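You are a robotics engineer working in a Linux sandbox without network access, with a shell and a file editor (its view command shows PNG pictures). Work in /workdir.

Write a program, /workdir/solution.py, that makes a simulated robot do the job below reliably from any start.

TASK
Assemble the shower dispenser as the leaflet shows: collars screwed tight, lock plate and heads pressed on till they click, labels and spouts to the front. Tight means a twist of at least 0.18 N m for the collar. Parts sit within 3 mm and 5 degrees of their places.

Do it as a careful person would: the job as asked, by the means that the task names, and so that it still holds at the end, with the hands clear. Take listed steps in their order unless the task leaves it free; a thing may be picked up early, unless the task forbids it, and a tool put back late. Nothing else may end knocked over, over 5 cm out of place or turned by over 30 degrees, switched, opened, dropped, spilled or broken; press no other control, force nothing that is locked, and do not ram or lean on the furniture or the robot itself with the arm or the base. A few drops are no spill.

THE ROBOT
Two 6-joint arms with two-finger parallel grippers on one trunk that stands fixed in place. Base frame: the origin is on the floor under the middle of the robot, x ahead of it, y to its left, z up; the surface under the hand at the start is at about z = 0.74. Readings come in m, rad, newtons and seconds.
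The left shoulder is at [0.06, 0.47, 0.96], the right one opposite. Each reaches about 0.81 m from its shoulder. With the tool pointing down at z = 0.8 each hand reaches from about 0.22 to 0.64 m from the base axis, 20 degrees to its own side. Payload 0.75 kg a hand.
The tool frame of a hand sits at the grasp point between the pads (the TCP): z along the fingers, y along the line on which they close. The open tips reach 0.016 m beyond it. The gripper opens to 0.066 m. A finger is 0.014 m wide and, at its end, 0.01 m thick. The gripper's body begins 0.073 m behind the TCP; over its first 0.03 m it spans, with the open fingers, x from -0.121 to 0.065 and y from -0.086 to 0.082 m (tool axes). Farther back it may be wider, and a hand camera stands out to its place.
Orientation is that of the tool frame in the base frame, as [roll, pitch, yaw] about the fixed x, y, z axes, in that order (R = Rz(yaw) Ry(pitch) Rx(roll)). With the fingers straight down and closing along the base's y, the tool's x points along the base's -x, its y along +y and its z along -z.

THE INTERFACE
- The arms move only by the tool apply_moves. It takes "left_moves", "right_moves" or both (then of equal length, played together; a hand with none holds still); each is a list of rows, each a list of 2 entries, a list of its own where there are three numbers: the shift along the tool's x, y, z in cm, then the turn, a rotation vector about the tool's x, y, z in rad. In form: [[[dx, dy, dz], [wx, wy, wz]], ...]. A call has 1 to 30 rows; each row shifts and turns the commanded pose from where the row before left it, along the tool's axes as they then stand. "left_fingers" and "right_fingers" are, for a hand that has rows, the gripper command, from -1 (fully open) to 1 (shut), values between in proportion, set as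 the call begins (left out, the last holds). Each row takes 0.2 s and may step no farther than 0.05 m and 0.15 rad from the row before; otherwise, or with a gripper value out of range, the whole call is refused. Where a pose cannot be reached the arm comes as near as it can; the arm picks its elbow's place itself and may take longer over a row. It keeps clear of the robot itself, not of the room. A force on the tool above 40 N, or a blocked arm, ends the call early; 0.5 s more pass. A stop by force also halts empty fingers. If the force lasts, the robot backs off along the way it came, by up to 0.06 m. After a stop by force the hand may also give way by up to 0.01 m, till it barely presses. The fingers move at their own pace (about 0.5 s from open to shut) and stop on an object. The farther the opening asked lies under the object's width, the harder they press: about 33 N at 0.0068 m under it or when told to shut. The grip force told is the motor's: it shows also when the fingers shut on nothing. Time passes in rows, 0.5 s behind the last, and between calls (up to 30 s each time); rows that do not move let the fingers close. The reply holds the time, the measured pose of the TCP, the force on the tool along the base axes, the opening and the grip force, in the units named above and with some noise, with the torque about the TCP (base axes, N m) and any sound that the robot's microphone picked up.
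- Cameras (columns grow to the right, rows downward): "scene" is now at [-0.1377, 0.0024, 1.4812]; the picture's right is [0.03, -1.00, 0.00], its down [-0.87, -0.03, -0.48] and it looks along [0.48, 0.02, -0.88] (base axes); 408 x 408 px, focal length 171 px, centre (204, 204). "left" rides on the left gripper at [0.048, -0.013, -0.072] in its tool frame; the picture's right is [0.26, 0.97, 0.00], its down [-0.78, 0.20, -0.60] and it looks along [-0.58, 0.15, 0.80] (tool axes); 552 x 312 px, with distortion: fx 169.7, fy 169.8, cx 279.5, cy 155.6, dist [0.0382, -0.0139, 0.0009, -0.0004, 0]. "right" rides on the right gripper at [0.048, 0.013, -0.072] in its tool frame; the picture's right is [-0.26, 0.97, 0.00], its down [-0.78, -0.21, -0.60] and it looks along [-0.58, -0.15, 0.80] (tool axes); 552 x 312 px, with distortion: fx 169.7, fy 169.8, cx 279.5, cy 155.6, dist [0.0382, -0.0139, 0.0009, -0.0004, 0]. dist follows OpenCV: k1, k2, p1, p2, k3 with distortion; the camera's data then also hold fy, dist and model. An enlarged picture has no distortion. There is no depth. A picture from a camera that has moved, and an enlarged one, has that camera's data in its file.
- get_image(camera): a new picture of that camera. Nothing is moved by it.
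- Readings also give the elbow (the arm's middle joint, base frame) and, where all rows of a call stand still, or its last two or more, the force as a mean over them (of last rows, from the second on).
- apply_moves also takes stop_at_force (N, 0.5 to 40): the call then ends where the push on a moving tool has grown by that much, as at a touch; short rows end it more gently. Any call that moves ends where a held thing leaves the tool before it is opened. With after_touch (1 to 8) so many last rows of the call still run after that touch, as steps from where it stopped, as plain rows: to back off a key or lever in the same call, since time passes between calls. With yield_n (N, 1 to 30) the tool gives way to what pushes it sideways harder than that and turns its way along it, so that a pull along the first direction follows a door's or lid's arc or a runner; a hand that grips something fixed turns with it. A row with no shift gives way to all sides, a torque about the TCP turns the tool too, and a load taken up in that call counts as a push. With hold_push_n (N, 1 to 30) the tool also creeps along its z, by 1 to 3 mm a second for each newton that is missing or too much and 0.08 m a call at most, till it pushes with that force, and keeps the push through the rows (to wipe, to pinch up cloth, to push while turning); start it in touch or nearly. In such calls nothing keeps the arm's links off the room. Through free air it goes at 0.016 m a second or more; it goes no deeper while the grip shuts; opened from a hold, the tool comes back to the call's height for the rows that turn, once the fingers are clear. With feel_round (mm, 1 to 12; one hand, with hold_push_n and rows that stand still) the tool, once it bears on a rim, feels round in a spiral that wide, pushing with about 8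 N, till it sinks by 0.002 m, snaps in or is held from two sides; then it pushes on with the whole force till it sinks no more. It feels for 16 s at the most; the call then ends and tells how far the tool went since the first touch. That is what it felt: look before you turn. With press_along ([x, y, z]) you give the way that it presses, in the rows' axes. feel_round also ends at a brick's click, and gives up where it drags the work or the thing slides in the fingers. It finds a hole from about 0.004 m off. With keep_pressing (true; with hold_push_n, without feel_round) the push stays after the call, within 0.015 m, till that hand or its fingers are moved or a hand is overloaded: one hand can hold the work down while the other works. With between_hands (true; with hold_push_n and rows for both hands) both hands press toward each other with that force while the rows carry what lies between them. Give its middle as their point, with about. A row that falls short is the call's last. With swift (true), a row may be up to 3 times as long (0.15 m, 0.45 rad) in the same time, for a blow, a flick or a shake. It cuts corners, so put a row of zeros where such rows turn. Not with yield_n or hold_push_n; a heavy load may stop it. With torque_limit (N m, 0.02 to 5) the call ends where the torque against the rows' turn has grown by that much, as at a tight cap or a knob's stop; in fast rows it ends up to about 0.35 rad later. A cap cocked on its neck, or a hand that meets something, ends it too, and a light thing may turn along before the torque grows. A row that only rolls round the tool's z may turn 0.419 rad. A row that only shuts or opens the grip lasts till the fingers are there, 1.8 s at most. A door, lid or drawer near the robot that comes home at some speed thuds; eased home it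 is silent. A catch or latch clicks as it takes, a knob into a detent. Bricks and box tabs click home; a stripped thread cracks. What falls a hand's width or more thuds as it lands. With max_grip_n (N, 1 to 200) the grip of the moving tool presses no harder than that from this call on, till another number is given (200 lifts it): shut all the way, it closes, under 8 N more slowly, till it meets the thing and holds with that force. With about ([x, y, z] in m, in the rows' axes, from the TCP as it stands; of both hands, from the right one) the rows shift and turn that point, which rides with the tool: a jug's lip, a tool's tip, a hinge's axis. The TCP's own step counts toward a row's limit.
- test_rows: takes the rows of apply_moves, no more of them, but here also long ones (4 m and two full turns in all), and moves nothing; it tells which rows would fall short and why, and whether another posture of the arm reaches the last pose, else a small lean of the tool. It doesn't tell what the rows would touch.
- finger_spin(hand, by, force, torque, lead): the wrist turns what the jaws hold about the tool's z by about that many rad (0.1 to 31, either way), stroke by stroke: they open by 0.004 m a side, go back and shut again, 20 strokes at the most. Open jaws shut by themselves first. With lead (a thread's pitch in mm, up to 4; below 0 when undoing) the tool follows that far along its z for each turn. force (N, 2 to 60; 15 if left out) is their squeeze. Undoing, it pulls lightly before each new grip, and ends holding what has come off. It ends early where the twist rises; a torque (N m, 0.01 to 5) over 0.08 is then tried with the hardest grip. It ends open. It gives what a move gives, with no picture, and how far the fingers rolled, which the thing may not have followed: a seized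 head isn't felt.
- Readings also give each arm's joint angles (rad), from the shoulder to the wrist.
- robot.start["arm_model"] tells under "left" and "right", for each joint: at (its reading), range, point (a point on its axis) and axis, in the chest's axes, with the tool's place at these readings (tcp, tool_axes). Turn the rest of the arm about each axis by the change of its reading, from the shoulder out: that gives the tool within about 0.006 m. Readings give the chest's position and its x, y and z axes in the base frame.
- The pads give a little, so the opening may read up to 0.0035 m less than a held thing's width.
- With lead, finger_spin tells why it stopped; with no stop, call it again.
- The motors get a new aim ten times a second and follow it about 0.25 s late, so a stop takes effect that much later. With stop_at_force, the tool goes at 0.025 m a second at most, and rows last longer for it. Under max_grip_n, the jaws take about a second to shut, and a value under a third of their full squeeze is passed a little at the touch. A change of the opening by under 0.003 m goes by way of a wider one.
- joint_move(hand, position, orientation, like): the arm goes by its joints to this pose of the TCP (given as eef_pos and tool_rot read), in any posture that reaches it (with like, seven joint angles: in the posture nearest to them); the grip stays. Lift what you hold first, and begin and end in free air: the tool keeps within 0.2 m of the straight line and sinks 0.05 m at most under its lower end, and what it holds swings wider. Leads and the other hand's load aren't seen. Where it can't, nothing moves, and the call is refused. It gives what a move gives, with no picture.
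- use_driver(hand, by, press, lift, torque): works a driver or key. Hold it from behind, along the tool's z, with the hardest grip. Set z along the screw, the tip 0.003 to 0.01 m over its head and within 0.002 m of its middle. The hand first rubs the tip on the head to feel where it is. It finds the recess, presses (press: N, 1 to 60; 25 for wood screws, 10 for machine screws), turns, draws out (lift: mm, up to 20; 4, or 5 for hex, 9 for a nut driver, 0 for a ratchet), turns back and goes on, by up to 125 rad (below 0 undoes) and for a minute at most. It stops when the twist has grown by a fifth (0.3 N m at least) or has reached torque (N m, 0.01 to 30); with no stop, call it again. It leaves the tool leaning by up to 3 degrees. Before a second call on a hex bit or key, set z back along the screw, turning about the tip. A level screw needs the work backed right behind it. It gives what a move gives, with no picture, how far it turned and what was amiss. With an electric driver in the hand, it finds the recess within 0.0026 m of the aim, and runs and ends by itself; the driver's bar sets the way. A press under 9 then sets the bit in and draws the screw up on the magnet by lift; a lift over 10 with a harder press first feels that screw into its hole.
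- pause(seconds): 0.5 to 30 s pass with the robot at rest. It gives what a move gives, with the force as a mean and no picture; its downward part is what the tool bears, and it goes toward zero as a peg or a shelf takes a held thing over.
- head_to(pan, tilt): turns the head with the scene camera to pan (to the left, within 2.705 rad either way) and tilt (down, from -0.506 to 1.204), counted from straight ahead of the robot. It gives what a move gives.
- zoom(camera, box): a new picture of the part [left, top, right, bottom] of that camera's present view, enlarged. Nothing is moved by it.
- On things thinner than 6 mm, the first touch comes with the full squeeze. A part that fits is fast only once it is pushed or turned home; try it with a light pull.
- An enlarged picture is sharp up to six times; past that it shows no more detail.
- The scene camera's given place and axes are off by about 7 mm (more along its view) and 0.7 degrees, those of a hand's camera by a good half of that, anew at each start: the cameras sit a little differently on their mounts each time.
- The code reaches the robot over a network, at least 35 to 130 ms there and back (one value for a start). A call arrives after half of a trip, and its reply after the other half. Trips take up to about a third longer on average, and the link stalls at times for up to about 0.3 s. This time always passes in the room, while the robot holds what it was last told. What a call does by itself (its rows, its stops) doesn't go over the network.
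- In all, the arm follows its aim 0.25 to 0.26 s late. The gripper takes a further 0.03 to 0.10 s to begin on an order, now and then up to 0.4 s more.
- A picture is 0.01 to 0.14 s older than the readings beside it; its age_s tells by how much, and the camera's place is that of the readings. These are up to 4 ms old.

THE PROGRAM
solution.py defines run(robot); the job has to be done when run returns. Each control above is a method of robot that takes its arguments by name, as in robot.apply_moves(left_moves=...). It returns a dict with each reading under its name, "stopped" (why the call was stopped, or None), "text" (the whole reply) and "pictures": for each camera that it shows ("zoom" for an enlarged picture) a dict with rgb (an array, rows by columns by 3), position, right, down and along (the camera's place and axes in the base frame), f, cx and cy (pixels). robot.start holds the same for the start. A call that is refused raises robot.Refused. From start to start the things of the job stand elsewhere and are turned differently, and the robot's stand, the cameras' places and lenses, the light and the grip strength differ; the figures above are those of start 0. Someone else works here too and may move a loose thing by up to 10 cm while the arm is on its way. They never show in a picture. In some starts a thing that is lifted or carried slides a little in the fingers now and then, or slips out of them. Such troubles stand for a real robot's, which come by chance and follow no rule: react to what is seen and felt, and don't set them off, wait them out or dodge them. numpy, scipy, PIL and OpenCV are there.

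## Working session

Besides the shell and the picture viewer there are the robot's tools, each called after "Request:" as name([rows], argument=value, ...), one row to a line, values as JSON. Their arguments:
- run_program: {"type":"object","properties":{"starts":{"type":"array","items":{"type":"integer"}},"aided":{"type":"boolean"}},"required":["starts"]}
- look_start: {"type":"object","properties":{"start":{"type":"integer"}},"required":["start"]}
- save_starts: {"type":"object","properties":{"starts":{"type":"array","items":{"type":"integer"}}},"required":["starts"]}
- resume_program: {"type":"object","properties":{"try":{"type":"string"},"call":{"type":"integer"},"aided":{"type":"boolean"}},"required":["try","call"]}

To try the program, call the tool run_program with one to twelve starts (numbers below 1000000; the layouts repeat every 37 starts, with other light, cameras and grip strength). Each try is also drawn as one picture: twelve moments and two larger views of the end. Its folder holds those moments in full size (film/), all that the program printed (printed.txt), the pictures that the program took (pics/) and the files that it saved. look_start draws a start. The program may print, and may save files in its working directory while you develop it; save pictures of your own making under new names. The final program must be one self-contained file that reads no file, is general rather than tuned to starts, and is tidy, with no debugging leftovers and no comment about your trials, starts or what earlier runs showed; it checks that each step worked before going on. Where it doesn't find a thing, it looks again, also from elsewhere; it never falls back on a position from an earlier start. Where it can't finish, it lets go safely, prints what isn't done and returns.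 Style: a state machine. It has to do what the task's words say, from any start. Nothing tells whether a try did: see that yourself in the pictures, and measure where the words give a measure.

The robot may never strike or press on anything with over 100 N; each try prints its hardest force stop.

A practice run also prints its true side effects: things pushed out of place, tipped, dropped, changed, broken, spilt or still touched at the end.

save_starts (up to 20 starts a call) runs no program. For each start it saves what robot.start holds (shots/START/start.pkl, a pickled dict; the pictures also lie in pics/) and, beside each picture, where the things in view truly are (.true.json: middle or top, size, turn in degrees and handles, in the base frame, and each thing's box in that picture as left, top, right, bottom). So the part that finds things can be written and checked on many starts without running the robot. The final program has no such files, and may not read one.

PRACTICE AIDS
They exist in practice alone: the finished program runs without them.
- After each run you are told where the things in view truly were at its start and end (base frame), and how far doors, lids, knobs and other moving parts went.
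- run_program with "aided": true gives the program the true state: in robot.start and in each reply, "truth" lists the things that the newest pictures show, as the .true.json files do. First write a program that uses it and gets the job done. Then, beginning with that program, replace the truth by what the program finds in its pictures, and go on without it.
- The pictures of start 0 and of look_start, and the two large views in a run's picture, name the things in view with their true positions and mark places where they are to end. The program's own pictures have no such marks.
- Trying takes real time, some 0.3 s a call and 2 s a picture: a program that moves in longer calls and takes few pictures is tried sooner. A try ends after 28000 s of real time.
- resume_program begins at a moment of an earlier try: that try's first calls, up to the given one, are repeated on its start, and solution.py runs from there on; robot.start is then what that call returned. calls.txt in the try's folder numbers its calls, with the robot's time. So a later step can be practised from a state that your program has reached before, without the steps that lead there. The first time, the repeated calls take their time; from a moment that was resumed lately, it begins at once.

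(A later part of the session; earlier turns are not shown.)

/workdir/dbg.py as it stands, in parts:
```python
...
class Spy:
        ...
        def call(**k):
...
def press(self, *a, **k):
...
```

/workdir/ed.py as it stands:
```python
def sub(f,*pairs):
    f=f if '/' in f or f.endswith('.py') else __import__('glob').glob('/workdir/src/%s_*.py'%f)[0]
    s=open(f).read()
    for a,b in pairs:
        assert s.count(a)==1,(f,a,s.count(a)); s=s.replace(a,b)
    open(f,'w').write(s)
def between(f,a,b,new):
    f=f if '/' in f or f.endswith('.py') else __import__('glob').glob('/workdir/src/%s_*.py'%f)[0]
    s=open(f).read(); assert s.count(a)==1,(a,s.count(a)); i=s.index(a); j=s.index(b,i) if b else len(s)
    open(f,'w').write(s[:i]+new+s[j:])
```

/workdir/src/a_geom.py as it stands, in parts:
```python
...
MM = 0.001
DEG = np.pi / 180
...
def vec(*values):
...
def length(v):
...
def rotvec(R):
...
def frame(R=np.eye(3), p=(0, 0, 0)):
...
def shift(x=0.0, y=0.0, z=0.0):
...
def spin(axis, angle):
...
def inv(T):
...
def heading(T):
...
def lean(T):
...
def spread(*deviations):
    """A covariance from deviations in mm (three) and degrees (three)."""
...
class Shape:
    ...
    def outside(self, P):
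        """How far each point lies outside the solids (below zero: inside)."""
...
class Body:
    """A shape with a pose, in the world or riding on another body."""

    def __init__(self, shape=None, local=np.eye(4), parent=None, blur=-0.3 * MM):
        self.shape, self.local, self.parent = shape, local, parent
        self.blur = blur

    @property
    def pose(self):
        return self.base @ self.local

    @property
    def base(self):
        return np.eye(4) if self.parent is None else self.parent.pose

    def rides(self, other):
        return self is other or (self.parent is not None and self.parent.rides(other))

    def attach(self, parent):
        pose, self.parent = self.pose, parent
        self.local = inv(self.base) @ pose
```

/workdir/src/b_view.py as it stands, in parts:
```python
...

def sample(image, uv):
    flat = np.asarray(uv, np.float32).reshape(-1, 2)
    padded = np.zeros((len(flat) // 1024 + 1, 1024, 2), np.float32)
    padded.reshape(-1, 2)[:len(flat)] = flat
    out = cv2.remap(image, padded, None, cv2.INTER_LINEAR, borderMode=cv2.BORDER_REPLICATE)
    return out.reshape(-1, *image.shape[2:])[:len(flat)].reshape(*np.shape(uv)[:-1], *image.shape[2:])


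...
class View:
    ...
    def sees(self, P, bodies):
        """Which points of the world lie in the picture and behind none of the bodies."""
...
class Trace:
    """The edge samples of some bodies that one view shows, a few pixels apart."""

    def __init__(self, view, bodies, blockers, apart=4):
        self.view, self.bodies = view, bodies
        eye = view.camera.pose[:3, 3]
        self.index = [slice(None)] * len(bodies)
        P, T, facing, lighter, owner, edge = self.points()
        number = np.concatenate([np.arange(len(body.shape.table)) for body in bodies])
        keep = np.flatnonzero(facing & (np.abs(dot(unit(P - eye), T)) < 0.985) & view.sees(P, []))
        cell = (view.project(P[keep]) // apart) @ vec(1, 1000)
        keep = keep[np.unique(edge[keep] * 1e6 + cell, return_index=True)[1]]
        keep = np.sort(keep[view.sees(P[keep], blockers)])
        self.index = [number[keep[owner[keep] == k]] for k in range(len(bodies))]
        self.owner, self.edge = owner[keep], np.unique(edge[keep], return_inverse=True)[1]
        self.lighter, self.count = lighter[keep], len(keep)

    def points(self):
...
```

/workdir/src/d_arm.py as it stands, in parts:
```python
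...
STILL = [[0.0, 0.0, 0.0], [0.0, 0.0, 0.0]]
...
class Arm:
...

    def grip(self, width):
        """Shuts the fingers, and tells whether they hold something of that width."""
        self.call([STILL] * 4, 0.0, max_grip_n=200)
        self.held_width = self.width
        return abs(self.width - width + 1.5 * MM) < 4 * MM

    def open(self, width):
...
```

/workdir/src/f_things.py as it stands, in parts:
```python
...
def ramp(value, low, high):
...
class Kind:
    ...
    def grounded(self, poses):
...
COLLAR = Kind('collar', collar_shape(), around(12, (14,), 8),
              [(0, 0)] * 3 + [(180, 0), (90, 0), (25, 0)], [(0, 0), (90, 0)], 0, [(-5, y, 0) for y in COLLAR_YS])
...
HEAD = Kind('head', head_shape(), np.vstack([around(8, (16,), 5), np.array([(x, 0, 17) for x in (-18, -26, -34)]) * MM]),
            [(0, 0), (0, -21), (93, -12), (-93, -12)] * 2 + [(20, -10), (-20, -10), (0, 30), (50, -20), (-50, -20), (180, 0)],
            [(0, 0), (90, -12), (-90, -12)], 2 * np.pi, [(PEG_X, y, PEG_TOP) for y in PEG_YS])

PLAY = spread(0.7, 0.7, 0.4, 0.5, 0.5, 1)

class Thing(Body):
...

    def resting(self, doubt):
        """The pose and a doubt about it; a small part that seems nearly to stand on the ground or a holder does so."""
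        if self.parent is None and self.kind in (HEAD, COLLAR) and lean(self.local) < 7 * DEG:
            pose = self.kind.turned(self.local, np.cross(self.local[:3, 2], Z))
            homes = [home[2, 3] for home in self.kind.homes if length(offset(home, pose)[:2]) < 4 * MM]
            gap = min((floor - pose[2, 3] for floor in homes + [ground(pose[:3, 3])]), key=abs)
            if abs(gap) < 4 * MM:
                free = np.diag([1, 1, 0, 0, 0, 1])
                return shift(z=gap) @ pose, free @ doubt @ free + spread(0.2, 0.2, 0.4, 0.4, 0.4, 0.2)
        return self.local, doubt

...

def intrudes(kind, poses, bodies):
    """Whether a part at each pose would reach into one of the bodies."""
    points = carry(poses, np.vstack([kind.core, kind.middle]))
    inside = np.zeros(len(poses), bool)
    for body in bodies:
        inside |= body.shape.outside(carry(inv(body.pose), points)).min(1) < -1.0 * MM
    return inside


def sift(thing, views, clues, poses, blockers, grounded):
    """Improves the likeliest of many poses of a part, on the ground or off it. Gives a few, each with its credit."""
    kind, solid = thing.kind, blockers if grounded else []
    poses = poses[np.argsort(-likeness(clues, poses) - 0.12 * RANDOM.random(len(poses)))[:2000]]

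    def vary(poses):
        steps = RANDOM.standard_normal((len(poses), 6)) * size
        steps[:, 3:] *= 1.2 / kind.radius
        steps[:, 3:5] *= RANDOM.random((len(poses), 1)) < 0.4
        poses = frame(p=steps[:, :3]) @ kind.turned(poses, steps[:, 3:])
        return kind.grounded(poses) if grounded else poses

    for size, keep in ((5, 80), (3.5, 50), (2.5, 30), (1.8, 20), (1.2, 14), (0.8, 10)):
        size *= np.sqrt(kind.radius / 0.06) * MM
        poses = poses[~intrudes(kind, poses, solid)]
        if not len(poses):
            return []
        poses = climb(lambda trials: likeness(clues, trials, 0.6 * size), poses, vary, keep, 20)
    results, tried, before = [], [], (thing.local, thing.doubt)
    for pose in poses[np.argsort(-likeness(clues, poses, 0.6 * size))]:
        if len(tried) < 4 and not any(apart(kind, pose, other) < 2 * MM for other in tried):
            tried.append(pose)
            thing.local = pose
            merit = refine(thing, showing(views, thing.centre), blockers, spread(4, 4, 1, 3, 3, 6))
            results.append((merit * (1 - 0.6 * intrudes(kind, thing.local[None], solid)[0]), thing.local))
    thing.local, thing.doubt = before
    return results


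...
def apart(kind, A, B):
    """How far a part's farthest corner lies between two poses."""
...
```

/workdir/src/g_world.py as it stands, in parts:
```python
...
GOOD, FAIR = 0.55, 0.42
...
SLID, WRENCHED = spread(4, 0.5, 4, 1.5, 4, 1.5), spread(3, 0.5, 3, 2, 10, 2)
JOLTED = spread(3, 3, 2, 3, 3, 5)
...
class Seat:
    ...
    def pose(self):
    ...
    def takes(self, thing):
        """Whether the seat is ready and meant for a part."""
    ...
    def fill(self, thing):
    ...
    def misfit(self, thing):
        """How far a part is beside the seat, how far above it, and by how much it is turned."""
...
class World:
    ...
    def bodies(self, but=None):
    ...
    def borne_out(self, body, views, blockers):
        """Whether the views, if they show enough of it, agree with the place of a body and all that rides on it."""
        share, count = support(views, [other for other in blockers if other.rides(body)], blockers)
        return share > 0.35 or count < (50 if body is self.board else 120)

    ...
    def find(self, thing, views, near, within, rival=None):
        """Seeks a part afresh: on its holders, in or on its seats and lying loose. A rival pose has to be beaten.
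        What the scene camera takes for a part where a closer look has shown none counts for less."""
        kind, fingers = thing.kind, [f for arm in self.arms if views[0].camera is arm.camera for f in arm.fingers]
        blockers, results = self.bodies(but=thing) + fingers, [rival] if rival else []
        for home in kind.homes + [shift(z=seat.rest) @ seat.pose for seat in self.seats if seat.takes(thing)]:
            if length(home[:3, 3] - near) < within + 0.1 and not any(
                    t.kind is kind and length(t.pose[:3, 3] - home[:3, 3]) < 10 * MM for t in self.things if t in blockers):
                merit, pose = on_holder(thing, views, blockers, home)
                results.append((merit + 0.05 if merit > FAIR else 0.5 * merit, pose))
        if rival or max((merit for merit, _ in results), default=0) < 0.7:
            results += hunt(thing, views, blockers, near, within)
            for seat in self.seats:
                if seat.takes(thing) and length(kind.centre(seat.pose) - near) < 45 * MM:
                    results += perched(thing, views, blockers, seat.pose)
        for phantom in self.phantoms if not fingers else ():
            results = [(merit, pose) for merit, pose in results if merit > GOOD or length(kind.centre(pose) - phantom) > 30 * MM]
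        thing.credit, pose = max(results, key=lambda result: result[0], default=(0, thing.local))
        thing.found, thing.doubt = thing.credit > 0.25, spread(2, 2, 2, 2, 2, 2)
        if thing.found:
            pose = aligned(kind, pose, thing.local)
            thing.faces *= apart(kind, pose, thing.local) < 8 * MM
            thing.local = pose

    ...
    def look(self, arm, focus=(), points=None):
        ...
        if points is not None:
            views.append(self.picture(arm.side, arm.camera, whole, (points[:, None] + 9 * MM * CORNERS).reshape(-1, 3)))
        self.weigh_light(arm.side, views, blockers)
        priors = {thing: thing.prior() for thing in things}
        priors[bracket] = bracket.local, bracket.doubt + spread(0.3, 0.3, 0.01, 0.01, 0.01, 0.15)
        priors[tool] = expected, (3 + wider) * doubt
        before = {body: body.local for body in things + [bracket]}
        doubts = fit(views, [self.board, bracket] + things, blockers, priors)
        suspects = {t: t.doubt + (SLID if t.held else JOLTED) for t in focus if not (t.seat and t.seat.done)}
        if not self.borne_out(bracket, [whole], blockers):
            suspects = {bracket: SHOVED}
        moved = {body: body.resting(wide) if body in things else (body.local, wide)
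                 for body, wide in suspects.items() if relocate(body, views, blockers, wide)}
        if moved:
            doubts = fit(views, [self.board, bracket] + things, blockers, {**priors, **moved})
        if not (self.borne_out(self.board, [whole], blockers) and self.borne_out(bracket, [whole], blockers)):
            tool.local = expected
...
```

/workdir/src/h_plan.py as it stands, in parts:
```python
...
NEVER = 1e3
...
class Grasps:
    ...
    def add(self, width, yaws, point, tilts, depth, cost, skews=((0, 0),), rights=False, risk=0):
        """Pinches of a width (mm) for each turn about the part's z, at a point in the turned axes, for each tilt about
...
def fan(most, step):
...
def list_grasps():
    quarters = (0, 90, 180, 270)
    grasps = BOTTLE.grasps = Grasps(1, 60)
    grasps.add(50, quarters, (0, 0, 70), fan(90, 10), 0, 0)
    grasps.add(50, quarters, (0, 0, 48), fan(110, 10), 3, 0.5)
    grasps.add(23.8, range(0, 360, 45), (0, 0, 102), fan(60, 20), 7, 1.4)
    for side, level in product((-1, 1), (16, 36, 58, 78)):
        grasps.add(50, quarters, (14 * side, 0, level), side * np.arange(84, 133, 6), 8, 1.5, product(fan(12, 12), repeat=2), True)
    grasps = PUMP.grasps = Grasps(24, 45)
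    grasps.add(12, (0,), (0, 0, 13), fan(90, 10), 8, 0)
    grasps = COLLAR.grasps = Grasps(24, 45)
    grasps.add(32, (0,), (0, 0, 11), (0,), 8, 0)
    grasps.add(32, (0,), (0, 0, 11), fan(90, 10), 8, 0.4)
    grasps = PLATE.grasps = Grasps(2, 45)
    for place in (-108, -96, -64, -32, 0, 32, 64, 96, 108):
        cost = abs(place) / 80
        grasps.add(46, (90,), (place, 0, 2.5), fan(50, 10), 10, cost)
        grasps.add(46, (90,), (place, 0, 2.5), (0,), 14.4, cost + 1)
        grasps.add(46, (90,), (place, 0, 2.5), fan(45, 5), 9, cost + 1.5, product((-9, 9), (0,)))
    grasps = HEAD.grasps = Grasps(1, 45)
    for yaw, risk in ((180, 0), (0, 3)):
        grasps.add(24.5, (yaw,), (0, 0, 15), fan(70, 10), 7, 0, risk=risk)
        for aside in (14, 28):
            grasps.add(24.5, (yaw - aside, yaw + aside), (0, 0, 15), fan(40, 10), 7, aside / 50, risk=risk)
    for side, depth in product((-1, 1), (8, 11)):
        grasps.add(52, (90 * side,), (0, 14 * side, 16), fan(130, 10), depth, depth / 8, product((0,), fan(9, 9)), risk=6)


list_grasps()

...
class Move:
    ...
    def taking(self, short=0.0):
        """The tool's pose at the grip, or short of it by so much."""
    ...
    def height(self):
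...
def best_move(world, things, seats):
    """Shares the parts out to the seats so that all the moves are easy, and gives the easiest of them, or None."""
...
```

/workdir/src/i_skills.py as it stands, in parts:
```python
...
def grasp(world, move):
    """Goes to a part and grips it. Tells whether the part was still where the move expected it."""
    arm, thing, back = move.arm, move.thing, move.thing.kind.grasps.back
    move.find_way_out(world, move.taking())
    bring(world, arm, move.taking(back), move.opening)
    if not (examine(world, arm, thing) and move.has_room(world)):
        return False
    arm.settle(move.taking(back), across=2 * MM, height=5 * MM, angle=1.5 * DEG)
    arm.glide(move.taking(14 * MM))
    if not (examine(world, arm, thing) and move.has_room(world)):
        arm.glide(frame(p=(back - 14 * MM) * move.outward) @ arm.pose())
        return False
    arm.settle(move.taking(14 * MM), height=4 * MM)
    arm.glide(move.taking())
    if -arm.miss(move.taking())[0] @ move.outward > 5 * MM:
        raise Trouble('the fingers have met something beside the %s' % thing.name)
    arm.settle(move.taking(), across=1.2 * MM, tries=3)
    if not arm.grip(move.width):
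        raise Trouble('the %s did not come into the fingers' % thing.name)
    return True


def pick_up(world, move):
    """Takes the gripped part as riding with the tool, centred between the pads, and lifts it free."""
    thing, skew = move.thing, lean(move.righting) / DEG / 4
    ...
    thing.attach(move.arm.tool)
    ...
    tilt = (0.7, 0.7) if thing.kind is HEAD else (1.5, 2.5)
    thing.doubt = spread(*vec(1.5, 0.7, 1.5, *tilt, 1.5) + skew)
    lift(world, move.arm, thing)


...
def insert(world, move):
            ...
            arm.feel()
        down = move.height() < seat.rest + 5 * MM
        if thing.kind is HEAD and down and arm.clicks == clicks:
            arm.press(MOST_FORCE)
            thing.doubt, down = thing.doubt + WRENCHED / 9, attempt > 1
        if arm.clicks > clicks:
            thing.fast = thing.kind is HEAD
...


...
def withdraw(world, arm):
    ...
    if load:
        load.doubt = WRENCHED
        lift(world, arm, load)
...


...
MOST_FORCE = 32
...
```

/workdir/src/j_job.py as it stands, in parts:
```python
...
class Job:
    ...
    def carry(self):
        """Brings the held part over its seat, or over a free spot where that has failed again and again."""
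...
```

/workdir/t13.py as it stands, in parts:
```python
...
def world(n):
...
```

```bash
cd /workdir; cat src/j_*.py; cat dbg.py
```

```text
# ---------------------------------------------------------------- the state machine

PATIENCE = 450
HEAD_POSES = ((0, 0.9), (0.1, 1.05), (-0.1, 0.75))
PATCHES = np.array(list(product((-70, 90, 250), (-300, -100, 100, 300), (20,)))) * MM


class Job:
    """Each state is a method that does one step, checks it, and gives the next state."""

    def __init__(self, robot):
        self.robot, self.world = robot, World(robot)
        self.troubles = Trouble, ValueError, robot.Refused
        self.move = self.thing = self.seat = self.arm = None
        self.head_turns = self.searches = self.swivels = 0
        self.ready = self.surveyed = self.reviewed = False
        self.unsearched = []

    def run(self):
        """Each step uses up some of the patience, and one that fails ten times as much."""
        state, patience = self.prepare, PATIENCE
        while state:
            try:
                state, patience = state(), patience - 1
            except self.troubles as trouble:
                print('Trouble: %s.' % trouble)
                state, patience = self.recover, patience - 10
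            if state and patience < 0:
                state = self.give_up

    def prepare(self):
        """Takes the hands out of the scene camera's way, and finds the board."""
        for arm in self.world.arms:
            if not arm.parked:
                arm.follow(np.linspace(arm.q, arm.parking, 12)[1:])
        pan, tilt = HEAD_POSES[self.head_turns % len(HEAD_POSES)]
        self.head_turns += 1
        self.robot.head_to(pan=pan, tilt=tilt)
        self.ready = self.world.find_board()
        if not self.ready:
            raise Trouble('the board is not to be seen')
        self.world.find_leaflet()
        return self.survey

    def survey(self):
        park(self.world, self.world.arms)
        self.ready = self.surveyed = self.world.survey()
        if not self.ready:
            raise Trouble('the board has moved')
        return self.choose

    def choose(self):
        """Picks what to do next within the leaflet's first step that is not yet done."""
        world = self.world
        if self.move and self.move.thing.held:
            return self.carry
        self.move = None
        step = next((step for step in world.steps if not all(seat.done for seat in step)), None)
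        if step is None:
            return self.finish if self.reviewed else self.review
        for self.seat in step:
            if self.seat.part and not self.seat.done:
                return self.fasten
        parts = [thing for thing in world.things if not thing.seat and any(seat.takes(thing) for seat in step)]
        for self.thing in parts:
            if not self.thing.found:
                return self.search if self.surveyed else self.survey
            if self.thing.credit < (FAIR if self.thing.sure else GOOD) or world.seat_under(self.thing):
                return self.inspect
        known = [thing for thing in parts if thing.labelled() or len(thing.eyes) > 3]
        self.thing = min(parts, key=lambda thing: len(thing.eyes))
        if known:
            self.move = best_move(world, known, step)
        return self.take if self.move else self.inspect

    def search(self):
        """Looks for a missing part through a hand's camera, patch by patch outward from where it was last."""
        world, thing = self.world, self.thing
        if not self.unsearched:
            self.searches += 1
            if self.searches > 4:
                return self.give_up
            self.unsearched = sorted(PATCHES, key=lambda patch: -length(patch - thing.centre)) + [thing.centre]
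        middle = self.unsearched.pop()
        points = middle + CORNERS * vec(80, 100, 20) * MM
        arm, pose = viewpoint(world, points + 30 * MM * Z, shun=thing.eyes)
        if arm:
            bring(world, arm, pose)
            world.find(thing, world.look(arm, points=points), middle, 0.17)
            thing.found, thing.sure = thing.credit > FAIR, False
            thing.eyes.append(arm.camera.pose[:3, 3])
        if thing.found:
            self.unsearched, thing.eyes = [], []
            return self.inspect
        if self.unsearched:
            return self.search
        park(world, world.arms)
        return self.prepare

    def inspect(self):
        """Takes a close look at a part, from a new side; at a bottle, from one where its label may be."""
        world, thing = self.world, self.thing
        if len(thing.eyes) > 7:
            return self.give_up
        sides = [] if thing.labelled() else [(thing.pose @ spin(Z, k * np.pi / 2))[:3, :3] @ -X for k in np.flatnonzero(thing.faces >= 0)]
        arm, pose = viewpoint(world, carry(thing.pose, thing.kind.core), sides, shun=thing.eyes)
        thing.eyes.append(thing.centre if arm is None else (pose @ arm.camera.local)[:3, 3])
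        if arm is None:
            thing.found = self.surveyed = False
            return self.choose
        bring(world, arm, pose)
        self.arm = arm
        return self.check

    def check(self):
        """Looks at a part from where the hand is, and counts it as in a seat if it is."""
        world, thing = self.world, self.thing
        if not examine(world, self.arm, thing):
            self.surveyed = False
        seat = thing.found and thing.labelled() and world.seat_under(thing)
        if seat:
            seat.fill(thing)
            if not seat.rest:
                seat.confirm()
        elif self.move and isinstance(self.move.seat, Seat):
            raise Trouble('the %s has not stayed in its place' % thing.name)
        return self.choose

    def take(self):
        self.arm, self.thing, self.surveyed = self.move.arm, self.move.thing, False
        if not grasp(self.world, self.move):
            return self.choose
        pick_up(self.world, self.move)
        self.thing.eyes = []
        return self.carry

    def carry(self):
        """Brings the held part over its seat, or over a free spot where that has failed again and again."""
        move = self.move
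        if move.failures > 6:
            return self.give_up
        if move.failures > 1 or not move.can_land(self.world):
            move.seat, move.turn = spot_for(self.world, move), np.eye(4)
        deliver(self.world, move)
        return self.put_in if isinstance(move.seat, Seat) else self.set_down

    def put_in(self):
        move = self.move
        insert(self.world, move)
        let_go(self.world, move)
        if not move.thing.fast:
            return self.check
        examine(self.world, self.arm, move.thing)
        return self.choose

    def set_down(self):
        sink(self.move)
        let_go(self.world, self.move)
        return self.check

    def fasten(self):
        """Screws a collar tight, or presses the plate or a head home."""
        world, seat, thing = self.world, self.seat, self.seat.part
        if not thing.fast and thing.kind is COLLAR:
            tighten(world, seat, self.arm)
        elif not thing.fast:
            press_home(world, seat)
        if not thing.fast:
            if not seat.holds(thing) or thing.credit < 0.3:
                seat.empty()
            raise Trouble('the %s is not fast' % seat.name)
        if thing.kind is HEAD and abs(seat.yaw()) > 3 * DEG and self.swivels < 6:
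            return self.straighten
        if thing.kind is HEAD and self.reviewed and not thing.level and thing.presses < 5:
            return self.level
        seat.confirm()
        return self.choose

    def straighten(self):
        self.swivels += 1
        swivel(self.world, self.seat)
        return self.fasten

    def level(self):
        press_home(self.world, self.seat)
        return self.fasten

    def review(self):
        """Goes over the heads once more, as the work on its neighbours may have tilted or turned one."""
        for seat in self.world.steps[-1]:
            seat.done, seat.part.level, seat.part.doubt = False, False, spread(0.7, 0.7, 0.7, 1, 1, 4)
        self.reviewed = True
        return self.choose

    def recover(self):
        if self.move:
            self.move.blame()
        for arm in self.world.arms:
            withdraw(self.world, arm)
        return self.survey if self.ready else self.prepare

    def finish(self):
        park(self.world, self.world.arms)
        print('The dispenser is assembled.')

    def give_up(self):
        """Sets down what is held, takes the hands away and tells what is left to do."""
        world, move = self.world, self.move
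        try:
            for arm in world.arms:
                withdraw(world, arm)
            if move and move.thing.held:
                move.seat, move.turn = spot_for(world, move), np.eye(4)
                bring(world, move.arm, move.placing(move.seat.stations[0, 0]))
                sink(move)
                let_go(world, move)
            park(world, world.arms)
        except self.troubles as trouble:
            print('Trouble: %s.' % trouble)
        print('Not done: %s.' % ', '.join(seat.name for seat in world.seats if not seat.done))


def run(robot):
    Job(robot).run()
# ================================================================ DEV HARNESS
import pickle, time, os, traceback
np.set_printoptions(precision=1, suppress=True, linewidth=200)
U = np.repeat([1e3, 1 / DEG], 3)
class Dbg: last = None; n = 0; calls = 0; truth = {}; B = None; f = None; looks = []; t = 0; cpu = time.process_time(); PICS = True
def log(*a):
    if Dbg.f is None: Dbg.f = open('log.txt', 'w')
    print('[%d %.0fs]' % (Dbg.calls, Dbg.t), *a, file=Dbg.f, flush=True)
def draw(view, bodies, blockers=None, scale=2, gamma=0.7, apart=3, im=None, color=(255, 0, 0)):
    if im is None: im = cv2.resize((255 * (view.rgb / 255.) ** gamma).astype(np.uint8), None, fx=scale, fy=scale, interpolation=cv2.INTER_CUBIC)
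    if not bodies: return im
    t = Trace(view, bodies, bodies if blockers is None else blockers, apart)
    if t.count:
        t.project()
        for u, v in (t.uv + 0.5) * scale - 0.5: cv2.circle(im, (int(round(u * 16)), int(round(v * 16))), 12, color, -1, cv2.LINE_AA, 4)
    return im
NAME = {'green': 'shampoo bottle', 'blue': 'conditioner bottle', 'orange': 'body wash bottle'}
TRUE = {'pump': 'pump', 'collar': 'collar', 'head': 'pump head', 'plate': 'lock plate'}
def versus(th):
    if Dbg.B is None: return ''
    c = [t for t in Dbg.truth if t['name'] == (NAME[th.colour] if th.kind is BOTTLE else TRUE[th.kind.name])]
    if not c: return ''
    tr = min(c, key=lambda t: length(th.centre + Dbg.B - t['centre']))
    return 'TRUE c%s yaw %s tilt %s err %s' % ((tr['centre'] - Dbg.B) * 1e3, wrap(tr['yaw'] + 90, 360), tr['tilt'], (th.centre + Dbg.B - tr['centre']) * 1e3)
def show(th): return '%s cr %.2f c%s yaw %.1f lean %.1f %s' % (th.name, th.credit, th.centre * 1e3, heading(th.pose) / DEG, lean(th.pose) / DEG, versus(th))
class Spy:
    def __init__(self, robot):
        self.robot, self.start, self.Refused = robot, robot.start, robot.Refused; self.note(robot.start)
    def note(self, r):
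        Dbg.t = r.get('time', Dbg.t)
        if r.get('truth'):
            Dbg.truth = r['truth']
            for t in r['truth']:
                if t['name'] == 'dispenser bracket':
                    B = vec(*t['centre'][:2], .75)
                    if Dbg.B is None: Dbg.B = B
                    elif Dbg.last != (t['centre'], t['yaw']): log('BRACKET', (B - Dbg.B) * 1e3, t['yaw'] + 90)
                    Dbg.last = t['centre'], t['yaw']
    def __getattr__(self, name):
        def call(**k):
            r = getattr(self.robot, name)(**k); Dbg.calls += 1; self.note(r)
            if name not in ('get_image', 'zoom'):
                h = k.get('hand') or ('left' if 'left_moves' in k else 'right')
                extra = [l for l in r['text'].split('\n') if not l.startswith(('left_', 'right_', 'time', 'chest', 'head pan', 'Done', 'truth', 'left joints', 'right joints'))]
                log('   ', name, h[0], len(k.get(h + '_moves', ())), {a: b for a, b in k.items() if 'moves' not in a and a != 'hand'} or '', 'F', np.array(r[h + '_ft_force']), 'M %.2f' % -(Rotation.from_euler('xyz', r[h + '_tool_rot']).as_matrix()[:, 2] @ r[h + '_moment']), 'w %.1f g %.0f' % (r[h + '_width'] * 1e3, r[h + '_grip_force']), r['stopped'] or '', ' | '.join(extra)[:600])
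            return r
        return call
def frames(w): return [w.arms[0].tool, w.arms[1].tool, w.bracket] + w.things
def seats(w): return w.seats
def snapshot(w): return dict(things=[(t.name, t.found, t.sure, None if t.seat is None else seats(w).index(t.seat), t.local.copy(), None if t.parent is None else frames(w).index(t.parent), t.credit, t.doubt, t.faces.copy()) for t in w.things], done=[s.done for s in seats(w)], shelf=w.shelf.local, bracket=(w.bracket.local, w.bracket.doubt), leaflet=w.leaflet.local, scene=w.scene_camera.local, mats=dict(w.mats),
    arms=[dict(q=a.q, told=a.told, mount=a.mount, cam=a.camera.local, width=a.width, tool=a.tool.local, drift=dict(a.drift.__dict__), slack=a.aim - a.q, calibrated=a.calibrated) for a in w.arms])
def restore(w, s, live=True):
    for t, (_, t.found, t.sure, seat, t.local, p, t.credit, t.doubt, t.faces) in zip(w.things, s['things']):
        t.parent = None if p is None else frames(w)[p]
        if 'done' in s and seat is not None: t.seat = seats(w)[seat]; t.seat.part = t; t.seat.done = s['done'][seat]
    w.shelf.local, w.leaflet.local, w.scene_camera.local, w.mats = s['shelf'], s['leaflet'], s['scene'], s['mats']
    if 'bracket' in s: w.bracket.local, w.bracket.doubt = s['bracket']
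    for a, d in zip(w.arms, s['arms']):
        a.mount, a.camera.local, a.calibrated = d['mount'], d['cam'], d['calibrated']; a.drift.__dict__.update(d['drift'])
        a.locate(a.told if live else d['told']); a.aim = a.q + d['slack']
        if not live:
            a.width = d['width']; a.tool.local = d['tool']
            for f, k in zip(a.fingers, (-1, 1)): f.local = shift(y=k * a.width / 2)
_view = View.__init__
def view_init(self, picture, camera): _view(self, picture, camera); self.picture = picture
View.__init__ = view_init
_look = World.look
def look(self, arm, focus=(), points=None, **k):
    before = snapshot(self); guess = arm.pose(); taken = []; failed = True
    _pic = self.picture
    def picture(*a, **k): taken.append(_pic(*a, **k)); return taken[-1]
    self.picture = picture
    try:
        views = _look(self, arm, focus, points, **k); failed = False
        return views
    finally:
        del self.picture
        Dbg.n += 1; bl = self.bodies() + arm.fingers
        log('LOOK', Dbg.n, arm.side, 'FAILED' if failed else '', 'tool', arm.pose()[:3, 3] * 1e3, 'moved', offset(guess, arm.pose()) * U, 'board %.2f %d' % support(taken[:1], [self.board, self.bracket], bl), 'br', (offset(np.eye(4), self.bracket.local) * U)[[0, 1, 5]])
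        for t in focus: log('      ', show(t), 'inhand %s' % (np.r_[t.local[:3, 3] * 1e3, t.local[:3, 2] / DEG],) if t.held else '')
        pickle.dump(dict(before=before, after=snapshot(self), side=arm.side, focus=[self.things.index(t) for t in focus], points=points, pics=[v.picture for v in taken], truth=Dbg.truth, B=Dbg.B, call=Dbg.calls, k=k), open('L%03d.pkl' % Dbg.n, 'wb'))
World.look = look
_relocate = relocate
def relocate(mover, *a):
    p = mover.local; r = _relocate(mover, *a)
    if r: log('  RELOCATED', getattr(mover, 'name', 'bracket'), offset(p, mover.local) * U)
    return r
_survey = World.survey
def survey(self, *a, **k):
    r = _survey(self, *a, **k); log('SURVEY')
    for t in self.things:
        if not t.seat and (not t.sure or t.kind is BOTTLE): log('      ', t.found, t.sure, show(t), t.faces if t.kind is BOTTLE else '')
    return r
World.survey = survey
_settle = Arm.settle
def settle(self, goal, point=(0, 0, 0), *a, **k):
    m0 = np.r_[self.miss(goal, point)] * U; r = _settle(self, goal, point, *a, **k); log('  settle', r, m0, '->', np.r_[self.miss(goal, point)] * U); return r
Arm.settle = settle
_glide = Arm.glide
def glide(self, goal, *a, **k):
    m0 = np.r_[self.miss(goal)] * U; r = _glide(self, goal, *a, **k); log('  glide', r, m0, '->', np.r_[self.miss(goal)] * U); return r
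Arm.glide = glide
_travel = travel
def travel(world, arm, q, *a, **k):
    _travel(world, arm, q, *a, **k); log('  arrived', arm.side, offset(arm.pose(), arm.pose(q)) * U)
def checkpoint(w, name, **more): pickle.dump(dict(snapshot(w), B=Dbg.B, **more), open('C%03d_%s.pkl' % (Dbg.calls, name), 'wb')); log('CHECKPOINT', name)
def showmove(m):
    T = m.taking(); P = m.seat.pose @ m.turn @ m.grasp
    log('MOVE cost %.2f' % m.cost, m.arm.side, m.thing.name, getattr(m.seat, 'name', 'STAGE'), 'from', T[:3, 3] * 1e3, 'z', T[:3, 2], 'x', T[:3, 0], 'to', P[:3, 3] * 1e3, 'z', P[:3, 2], 'x', P[:3, 0], 'w', m.width * 1e3)
def resume(robot, run, name):
    import glob
    f = sorted(glob.glob('/workdir/runs/%s*/C*%s.pkl' % (run, name)))[-1]; s = pickle.load(open(f, 'rb')); Dbg.calls = int(os.path.basename(f)[1:4]); Dbg.B = s.get('B', Dbg.B)
    if 'arm_model' not in robot.start or 'left' not in robot.start.get('pictures', {}):
        st = pickle.load(open('/workdir/shots/0/start.pkl', 'rb')); robot.start = dict(st, **{k: v for k, v in robot.start.items() if k != 'pictures'})
    w = World(robot); restore(w, s); return w, s
def _state(name):
    f = getattr(Job, name)
    def g(self):
        if name != 'choose': log('STATE', name, self.thing.name if self.thing and name not in ('take', 'fasten') else '')
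        if name == 'take': showmove(self.move)
        try: return f(self)
        except Exception as e:
            log('TROUBLE', repr(e), '' if isinstance(e, Trouble) else traceback.format_exc()); raise
        finally:
            if name in ('check', 'fasten') and (name == 'check' or self.seat.part):
                for s in self.world.seats:
                    if s.part is (self.thing if name == 'check' else self.seat.part) and s.part: log('MISFIT', s.name, s.done, np.array(s.misfit(s.part)) * [1e3, 1e3, 57.3])
    setattr(Job, name, g)
for _n in 'prepare survey choose search inspect check take carry put_in set_down fasten straighten level review recover finish give_up'.split(): _state(_n)
_press = Arm.press
def press(self, *a, **k):
    _follow = self.follow; rec = [(self.q, self.aim, self.reply[self.side + '_ft_force'], self.reply[self.side + '_moment'])]; p0 = self.pose()
    def follow(*a, **k):
        r = _follow(*a, **k); rec.append((self.q, self.aim, self.reply[self.side + '_ft_force'], self.reply[self.side + '_moment']))
        log('  press', offset(p0, self.pose()) * U, 'F', np.array(rec[-1][2]), 'clicks', self.clicks); return r
    self.follow = follow
    try: return _press(self, *a, **k)
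    finally: del self.follow; pickle.dump(rec, open('P%04d.pkl' % Dbg.calls, 'wb'))
Arm.press = press
def dev_run(robot, edit=None, limit=8):
    global PATIENCE
    PATIENCE = 110 + 14 * limit; t0 = time.time()
    try:
        job = Job(Spy(robot))
        if edit: edit(job)
        job.run()
    except Exception:
        log(traceback.format_exc()); print(traceback.format_exc()[-700:])
    log('END real %.0f cpu %.0f' % (time.time() - t0, time.process_time() - Dbg.cpu))
```

```bash
cd /workdir; cat t35.py; cat t13.py; cat t8.py | head -60
```

```text
# chain replay over whole runs: seated things keep their own state; error of the seat under a held thing relative to that thing
exec(open('ov.py').read().split("if __name__")[0])
import glob
RUNS=['032_start139','032_start162','032_start135','031_start130']; FIRST=4
for a in sys.argv[1:]: exec(a)
def true(d,t):
    c=[x for x in d['truth'] if x['name']==(NAME[t.colour] if t.kind is BOTTLE else TRUE[t.kind.name])]
    c=[vec(*x['centre'])-d['B'] for x in c]; c=[x for x in c if length(x-t.centre)<.015]
    return (t.centre-c[0])*1e3 if c else None
E={}
for run in RUNS:
    state={}; line=''
    for f in sorted(glob.glob('runs/%s/L*.pkl'%run)):
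        d=pickle.load(open(f,'rb')); w=World(Replay(ST,d['pics'])); restore(w,d['before'],False); arm=w.arms[d['side']=='right']; arm.read_camera=lambda told:None
        if not all(s.done for s in w.steps[0]): continue
        focus=[w.things[i] for i in d['focus']]
        for i,t in enumerate(w.things):
            if t.seat and t.seat.done and i in state: t.local,t.doubt=state[i]
        try: w.look(arm,focus,d['points'])
        except Trouble: continue
        state={i:(t.local,t.doubt) for i,t in enumerate(w.things) if t.seat and t.seat.done}
        if len(focus)==2 and focus[0].held and length((focus[0].pose[:2,3]-focus[1].pose[:2,3]))<.008 and lean(focus[0].pose)<.06:
            a,b=true(d,focus[0]),true(d,focus[1])
            if a is not None and b is not None:
                top=focus[1].pose[:3,2]*(focus[1].kind.bounds[1,2]-focus[1].kind.middle[2])*1e3
                E.setdefault(focus[0].kind.name,[]).append(np.r_[(a-b-top)[:2],(b+top)[:2]])
for k,e in E.items():
    e=np.array(e); print(k,len(e),'rms rel',np.sqrt((e[:,:2]**2).mean(0)),'max',length(e[:,:2]).max().round(1),'seat',np.sqrt((e[:,2:]**2).mean(0)),'max',length(e[:,2:]).max().round(1))
from dev import *
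import json
WS=pickle.load(open('WS.pkl','rb')); ST=pickle.load(open('shots/1/start.pkl','rb'))
def world(n):
    w=World(Replay(ST,[])); tr=[]
    for f in glob.glob(f'shots/{n}/pics/*scene.true.json'): tr+=(lambda j: j if isinstance(j,list) else j['things'])(json.load(open(f)))
    ws=[r for r in WS if int(r[-2:])%37==n]
    if ws: tr=pickle.load(open(ws[0]+'/log.pkl','rb'))['truth']
    B=[vec(*t['centre'][:2],.75) for t in tr if 'bracket' in t['name']][0]
    w.shelf.local=base=shift(*-B); w.leaflet.local=shift(.42,0,-.01)
    for t in tr:
        if t['name']=='leaflet': w.leaflet.local=shift(*(t['centre']-B)[:2],-.01)@spin(Z,(t['yaw']+90)*DEG)
    for a in w.arms: a.mount=base@a.shoulder; a.locate(a.shoulder@forward(a.parking)[0])
    if ws:
        for t,(t.found,t.sure,t.local,t.credit,_) in zip(w.things,WS[ws[0]][0]):
            t.found=t.found and t.credit>.52 or t.kind is BOTTLE
        w.leaflet.local=WS[ws[0]][3]
    else:
        for k,t in enumerate(w.things):
            c=[x for x in tr if x['name']==(NAME[t.colour] if t.kind is BOTTLE else TRUE[t.kind.name])]
            if t.kind is PUMP: t.local=PUMP.homes[k-4]; t.found=t.sure=True
            elif c:
                tr.remove(c[0]); x=c[0]; R=spin(Z,(x['yaw']+90)*DEG)
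                if x['tilt']>30: print('  skip',t.name,x['tilt']); R=R@spin(X,90*DEG)
                t.local=frame(p=x['centre']-B)@R@shift(*-t.kind.middle); t.found=t.sure=True
                if x['tilt']>30: t.local=t.kind.grounded(t.local)
    for t in w.things: t.faces[0]=1; t.sure=True
    fix={0:(0,(291,194,15),(.99,.12,0)),6:(2,(273,168,27),(.965,.03,.26)),21:(0,(271,167,34),(.88,.18,.44)),29:(2,(311,251,15),(.9,.4,0))}
    if n in fix:
        k,c,z=fix[n]; z=unit(vec(*z)); y=unit(np.cross(z,Z)); w.things[k].local=frame(np.c_[np.cross(y,z),y,z],vec(*c)*MM)@shift(*-BOTTLE.middle)
    return w,B
if __name__=='__main__':
  for n in map(int,sys.argv[1:]):
    w,B=world(n); out=[]; t0=time.time()
    for step in w.steps:
        for i in range(9):
            parts=[t for t in w.things if t.found and not t.seat and any(s.takes(t) for s in step)]
            if not parts: break
            m=best_move(w,parts,step)
            if not m:
                out.append('NONE(%s %s)'%(parts[0].name,parts[0].centre*1e3)); t=parts[0]; s=[s for s in step if s.takes(t)][0]
            else: t,s=m.thing,m.seat; out.append('%s%s%.1f%s'%(t.name[:2],m.arm.side[0].upper(),m.cost,'' if isinstance(s,Seat) else '*'))
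            t.local=s.pose
            if isinstance(s,Seat):
                s.fill(t)
                if t.kind is COLLAR:
                    try: a,tilt,f,l=plan_stroke(w,t,None); out.append('(%s %d %.1f)'%(a.side[0],tilt/DEG,f-l))
                    except Trouble: out.append('(NOSTROKE)')
    print(n,B[:2],' '.join(out),'%.0fs'%(time.time()-t0),flush=True)
from dev import *
ims=[]; WS={}
for run in SURVEY:
    d=pickle.load(open(run+'/log.pkl','rb')); t0=time.time()
    st=dict(d['start'],pictures={h:[l['pic'] for l in d['log'] if l['cam']==h][0] for h in('left','right')})
    w=World(Replay(st,[l['pic'] for l in d['log'][:8]]))
    ok=w.find_board(); t1=time.time(); w.find_leaflet(); t2=time.time(); w.survey()
    print(run[-2:],ok,offset(shift(*-d['B']),w.shelf.local)*U,round(t1-t0,1),round(t2-t1,1),round(time.time()-t2,1),[(offset(shift(*(t['centre']-d['B'])*[1,1,0])@spin(Z,(t['yaw']+90)*DEG),w.leaflet.local)*U)[[0,1,5]] for t in d['truth'] if t['name']=='leaflet'][0])
    for th in w.things:
        r=against(th,d['truth'],d['B']) if th.found else None
        lab=''
        if th.kind is BOTTLE and r and not r[2]:
            k=round(wrap((r[4]['yaw']+90)*DEG-heading(th.pose))/np.pi*2)%4; lab=(th.faces,k)
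            if th.faces[k]<0 or (np.delete(th.faces,k)>0).any(): print('LABEL',lab)
        if not r or length(r[0])>3 or th.credit<.55 or abs(r[1]-r[2])>4 or abs(r[3])>4: print('   ',th.name,round(th.credit,2),r and r[:4],lab)
    WS[run]=[(t.found,t.sure,t.local,t.credit,t.faces) for t in w.things],w.shelf.local,w.scene_camera.local,w.leaflet.local
    ims.append(draw(View(d['log'][1]['pic'],w.scene_camera),w.bodies()[2:],w.bodies(),scale=1)[100:330])
grid(ims,4); pickle.dump(WS,open('WS.pkl','wb'))
```

```bash
cd /workdir; cat > /tmp/e1.py <<'EOF'
from ed import *
sub('h',("""        grasps.add(52, (90 * side,), (0, 14 * side, 16), fan(130, 10), depth, depth / 8, product((0,), fan(9, 9)), risk=6)
""","""        grasps.add(52, (90 * side,), (0, 14 * side, 16), fan(130, 10), depth, depth / 8, product((0,), fan(9, 9)), risk=6)
    for side, place in product((-1, 1), (22, 30)):
        grasps.add(8.1, (90 + 90 * side,), (place * side, 0, 16), fan(50, 10), 11, 1.5 + place / 30, risk=NEVER)
"""))
sub('d',('''    def grip(self, width):
        """Shuts the fingers, and tells whether they hold something of that width."""
        self.call([STILL] * 4, 0.0, max_grip_n=200)
        self.held_width = self.width
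        return abs(self.width - width + 1.5 * MM) < 4 * MM
''','''    def grip(self, width, skew=0.0):
        """Shuts the fingers, and tells whether they hold something of that width, which may yet lie askew."""
        self.call([STILL] * 4, 0.0, max_grip_n=200)
        self.held_width = min(self.width, width - 1.5 * MM)
        return -5.5 * MM < self.width - width < (2.5 + 20 * skew) * MM
'''))
sub('i',("if not arm.grip(move.width):","if not arm.grip(move.width, length(rotvec(move.righting[:3, :3]))):"),
 ("thing.doubt = spread(*vec(1.5, 0.7, 1.5, *tilt, 1.5) + skew)","thing.doubt = thing.slipping(spread(*vec(1.5, 0.7, 1.5, *tilt, 1.5) + skew))"),
 ("load.doubt = WRENCHED","load.doubt = load.slipping(WRENCHED)"),
 ("""        down = move.height() < seat.rest + 5 * MM
        if thing.kind is HEAD and down and arm.clicks == clicks:
            arm.press(MOST_FORCE)
            thing.doubt, down = thing.doubt + WRENCHED / 9, attempt > 1
""","""        down = move.height() < seat.rest + 5 * MM and (thing.kind is not HEAD or seat.misfit(thing)[0] < 3.5 * MM)
        if not down or thing.kind is HEAD:
            thing.doubt = thing.doubt + thing.slipping(WRENCHED / (9 if thing.kind in (HEAD, COLLAR) else 2))
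        if thing.kind is HEAD and down and arm.clicks == clicks:
            arm.press(MOST_FORCE)
            down = attempt > 1
"""))
sub('g',("count < (50 if body is self.board else 120)","count < 120"),
 ("(SLID if t.held else JOLTED)","(t.slipping(SLID) if t.held else JOLTED)"))
sub('f',('''    def resting(self, doubt):''','''    def slipping(self, doubt):
        """A doubt about how a held part has slid and turned between the pads, as one about its own origin."""
        lever = np.eye(6)
        lever[:3, 3:] = np.cross(np.eye(3), self.local[:3, 3] - 8 * MM * Z).T
        return lever @ doubt @ lever.T

    def resting(self, doubt):'''))
sub('a',('''    """A shape with a pose, in the world or riding on another body."""
''','''    """A shape with a pose, in the world or riding on another body."""

    held = False
'''))
sub('b',('''        keep = np.sort(keep[view.sees(P[keep], blockers)])
''','''        keep = np.sort(keep[view.sees(P[keep], blockers)])
        for load in (body for body in blockers if body.held):
            own = np.array([body is load for body in bodies])[owner[keep]]
            keep = keep[own | view.sees(P[keep], [Body(load.shape, load.pose, blur=HALO)])]
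'''),('''    """The edge samples of some bodies that one view shows, a few pixels apart."""''',
'''    """The edge samples of some bodies that one view shows, a few pixels apart and clear of a held part's contour."""'''),
("\n\ndef sample(image, uv):","\nHALO = 1.5 * MM\n\n\ndef sample(image, uv):"))
EOF
PYTHONPATH=. python /tmp/e1.py; cat dev.py | head -20; head -5 ov.py; (time python t35.py) > /tmp/a.txt 2>&1 &
sleep 1; (time python t35.py "PLAY=spread(0.7,0.7,0.4,0.3,0.3,1)") > /tmp/b.txt 2>&1; wait; cat /tmp/a.txt /tmp/b.txt
```

```text
import glob,pickle,time,sys,os
for f in sorted(glob.glob('/workdir/src/[a-y]_*.py')): exec(compile(open(f).read(),f,'exec'))
np.set_printoptions(precision=2,suppress=True,linewidth=180)
U=np.repeat([1e3,1/DEG],3)
def draw(view,bodies,blockers=None,scale=2,gamma=0.7,apart=3,im=None,color=(255,0,0)):
    if im is None: im=cv2.resize((255*(view.rgb/255.)**gamma).astype(np.uint8),None,fx=scale,fy=scale,interpolation=cv2.INTER_CUBIC)
    if not bodies: return im
    t=Trace(view,bodies,bodies if blockers is None else blockers,apart)
    if t.count:
        t.project()
        for u,v in (t.uv+0.5)*scale-0.5: cv2.circle(im,(int(round(u*16)),int(round(v*16))),14,color,-1,cv2.LINE_AA,4)
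    return im
def grid(ims,cols,name='v/a.png'):
    from PIL import Image
    h=max(i.shape[0] for i in ims);w=max(i.shape[1] for i in ims)
    M=np.zeros((h*(-(-len(ims)//cols)),w*cols,3),np.uint8)
    for k,i in enumerate(ims): M[k//cols*h:k//cols*h+i.shape[0],k%cols*w:k%cols*w+i.shape[1]]=i
    Image.fromarray(M).save(name)
SURVEY=[f'runs/012_start{s}' for s in(37,38,39,40)]+[f'runs/013_start{s}' for s in(43,45,46,48,52,54,55,58,61,64,65,70)]
def schur(views,bodies,blockers,priors,variants,reach=.4,scale_b=.15):
# ov.py run:n:pic ... -> overlays with current models (refit)
exec(open('dev.py').read())
import re
src=open('dbg.py').read()
exec(src[src.index('def frames'):src.index('_view = View')])
pump 48 rms rel [0.45 0.49] max 1.3 seat [0.38 0.49] max 1.3
collar 47 rms rel [0.64 0.72] max 2.4 seat [0.73 0.95] max 2.2
head 38 rms rel [0.82 0.67] max 2.1 seat [0.83 0.83] max 2.2

real	7m59.910s
user	7m47.303s
sys	0m9.387s
pump 48 rms rel [0.46 0.49] max 1.4 seat [0.4  0.48] max 1.3
collar 47 rms rel [0.5  0.66] max 1.7 seat [0.54 0.9 ] max 2.1
head 38 rms rel [0.77 0.65] max 2.0 seat [0.72 0.83] max 1.8

real	7m57.690s
user	7m43.707s
sys	0m8.886s
```

```bash
cd /workdir; cat > /tmp/e2.py <<'EOF'
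from ed import *
sub('f',("PLAY = spread(0.7, 0.7, 0.4, 0.5, 0.5, 1)","PLAY = spread(0.7, 0.7, 0.4, 0.3, 0.3, 1)"),
('''def intrudes(kind, poses, bodies):
    """Whether a part at each pose would reach into one of the bodies."""
    points = carry(poses, np.vstack([kind.core, kind.middle]))
    inside = np.zeros(len(poses), bool)
    for body in bodies:
        inside |= body.shape.outside(carry(inv(body.pose), points)).min(1) < -1.0 * MM
    return inside
''','''def intrusion(poses, points, bodies):
    """How deep some points of a part would reach into one of the bodies, at each of its poses."""
    depths = [-body.shape.outside(carry(inv(body.pose) @ poses, points)).min(-1) for body in bodies]
    return np.max(depths + [np.zeros(poses.shape[:-2])], 0)
'''),
("poses = poses[~intrudes(kind, poses, solid)]","poses = poses[intrusion(poses, np.vstack([kind.core, kind.middle]), solid) < 1 * MM]"),
("""            results.append((merit * (1 - 0.6 * intrudes(kind, thing.local[None], solid)[0]), thing.local))
""","""            merit *= 1 - 0.6 * (intrusion(thing.local, np.vstack([kind.core, kind.middle]), solid) > 1 * MM)
            merit *= 1 - 0.3 * ramp(intrusion(thing.local, kind.shape.table[:, :3], solid), 2 * MM, 5 * MM)
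            results.append((merit, thing.local))
"""))
sub('g',("merit + 0.05 if merit > FAIR","merit + 0.08 if merit > FAIR"))
EOF
PYTHONPATH=. python /tmp/e2.py; grep -n "intrudes" src/* t*.py | head; cp WS.pkl /tmp/WS_old.pkl
cat > t36.py <<'EOF'
from t13 import *
import t13
w,B=world(24)
heads=[t for t in w.things if t.kind is HEAD]
for t in heads: print(t.found,t.centre*1e3,heading(t.pose)/DEG,lean(t.pose)/DEG)
for step in w.steps[:4]:
    for s in step:
        t=[t for t in w.things if not t.seat and s.takes(t)][0]; t.local=s.pose; t.found=t.sure=True; s.fill(t)
h=heads[0]; R=spin(Z,-53.5*DEG)@spin(Y,-24*DEG); h.local=HEAD.grounded(frame(p=vec(141,-344,8)*MM)@R@shift(*-HEAD.middle)); h.found=h.sure=True
for t,s in zip(heads[1:],w.steps[4][:2]): t.local=s.pose; t.found=t.sure=True; s.fill(t)
print(h.centre*1e3)
for i in range(4):
    m=best_move(w,[h],w.steps[4])
    if not m: print('none'); break
    print(m.cost,m.arm.side,m.width,getattr(m.seat,'name','stage'),m.taking()[:3,3]*1e3,m.taking()[:3,2],m.seat.pose[:3,3]*1e3)
    h.local=m.seat.pose
    if isinstance(m.seat,Seat): break
EOF
(python t36.py > /tmp/a.txt 2>&1 &) ; time python t8.py 2>&1 | cut -c1-200; cat /tmp/a.txt
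```

```text
37 True [-4.49 -7.67 13.71  0.   -0.01  0.14] 2.1 1.6 5.1 [10.07 -1.95 -1.4 ]
    green bottle 0.76 (array([-2.42, -0.34,  2.29]), 91, 90, 44) 
38 True [12.77  7.89  4.75  0.01  0.01  0.11] 1.4 1.3 6.0 [10.77 -1.12  1.79]
39 True [12.39 -3.52  9.47  0.    0.    0.24] 1.1 1.3 6.7 [10.14  1.4   1.84]
    orange bottle 0.75 (array([ 1.56, -1.22, -0.39]), 93, 90, 30) 
    pump 0.76 (array([2.88, 1.27, 0.3 ]), 3, 0, 0) 
40 True [ 1.33  2.6   6.92  0.   -0.02  0.11] 1.0 1.4 5.9 [2.98 0.16 0.33]
    green bottle 0.66 (array([-1.16,  0.71,  0.43]), 90, 90, 9) 
    head 0.66 (array([-0.91,  1.33,  1.43]), 5, 0, -1) 
43 True [ 0.19  8.6   5.47 -0.    0.    0.02] 1.9 1.6 10.0 [ 8.85  0.27 -1.61]
    orange bottle 0.87 (array([ 5.97,  1.06, -2.75]), 78, 75, 0) 
45 True [17.88 -2.46 -1.58 -0.02 -0.01  2.13] 2.0 2.1 10.9 [ 7.45 -1.58  0.33]
    blue bottle 0.85 (array([ 0.87, -0.06,  1.21]), 90, 82, 7) 
46 True [-0.18 -5.07  5.65 -0.   -0.02  0.03] 1.5 1.4 8.3 [ 5.74 -2.08  0.76]
    orange bottle 0.79 (array([ 2.39,  0.44, -1.83]), 15, 15, 1) 
48 True [-1.83 -0.65 11.05  0.   -0.01  0.06] 1.5 1.5 11.1 [ 8.19 -2.83 -0.33]
    orange bottle 0.51 (array([-10.74,  -5.76,  10.85]), 93, 90, -38) 
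    head 0.35 (array([-6.1 , -3.56, -1.55]), 38, 95, 111) 
52 True [ 6.39 -4.82 -1.63 -0.   -0.02  0.15] 1.1 1.7 7.3 [6.32 0.29 0.68]
54 True [ 3.45 -5.84 -2.71 -0.01 -0.02  0.01] 2.1 1.6 9.8 [10.75  0.99  1.28]
    green bottle 0.8 (array([-0.79, -1.38,  1.71]), 91, 90, 20) 
55 True [ 2.06 -2.7   0.85 -0.   -0.02 -0.02] 2.1 1.5 8.6 [10.32 -1.37 -0.81]
    orange bottle 0.78 (array([ 1.49,  0.2 , -1.52]), 91, 90, 41) 
    head 0.68 (array([-0.08,  0.8 ,  0.21]), 7, 0, 3) 
58 True [ 1.1   8.51  1.36 -0.    0.   -0.07] 1.2 1.7 12.8 [ 7.96 -2.81  0.89]
    green bottle 0.54 (array([ 2.84, -0.67, -0.5 ]), 65, 64, -7) 
    head 0.7 (array([ 10.97,  -4.94, -10.95]), 9, 0, 0) 
61 True [ 0.36 -1.78  2.94  0.   -0.01  0.01] 1.2 1.4 7.7 [ 6.94 -1.13  0.97]
    head 0.56 (array([2.86, 1.5 , 0.73]), 53, 24, -9) 
64 True [20.   -5.54 -6.27 -0.    0.01  0.15] 1.2 1.4 5.9 [ 8.47 -1.27 -0.39]
65 True [19.26  7.19 -5.14 -0.   -0.    0.09] 1.4 1.4 5.8 [ 9.88  1.05 -0.66]
    green bottle 0.75 (array([-2.8 , -1.  ,  2.57]), 50, 51, 2) 
70 True [ 0.05 -0.93  2.53 -0.01 -0.01  0.1 ] 1.4 1.4 5.8 [13.98  1.93  1.02]
True [ 146.25 -274.37   22.38] -1.4447189347168938 0.7260011928311115
True [ 146.25 -214.22   22.37] -1.4402906758966687 1.6471794906512205
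True [ 139.38 -342.2    15.75] -51.723765079370516 164.65015744358186
[ 141.   -344.      7.76]
4.741793956759198 right 0.0245 stage [ 145.7  -350.35   24.19] [ 0.24 -0.33 -0.91] [ -23.05 -227.96    0.  ]
0.5805828171888264 left 0.0245 head on the pump in the orange bottle [ -22.44 -226.91   21.89] [-0.09 -0.15 -0.98] [  0.  -64.  135.5]
real	2m59.594s
user	3m51.042s
sys	0m10.055s
```

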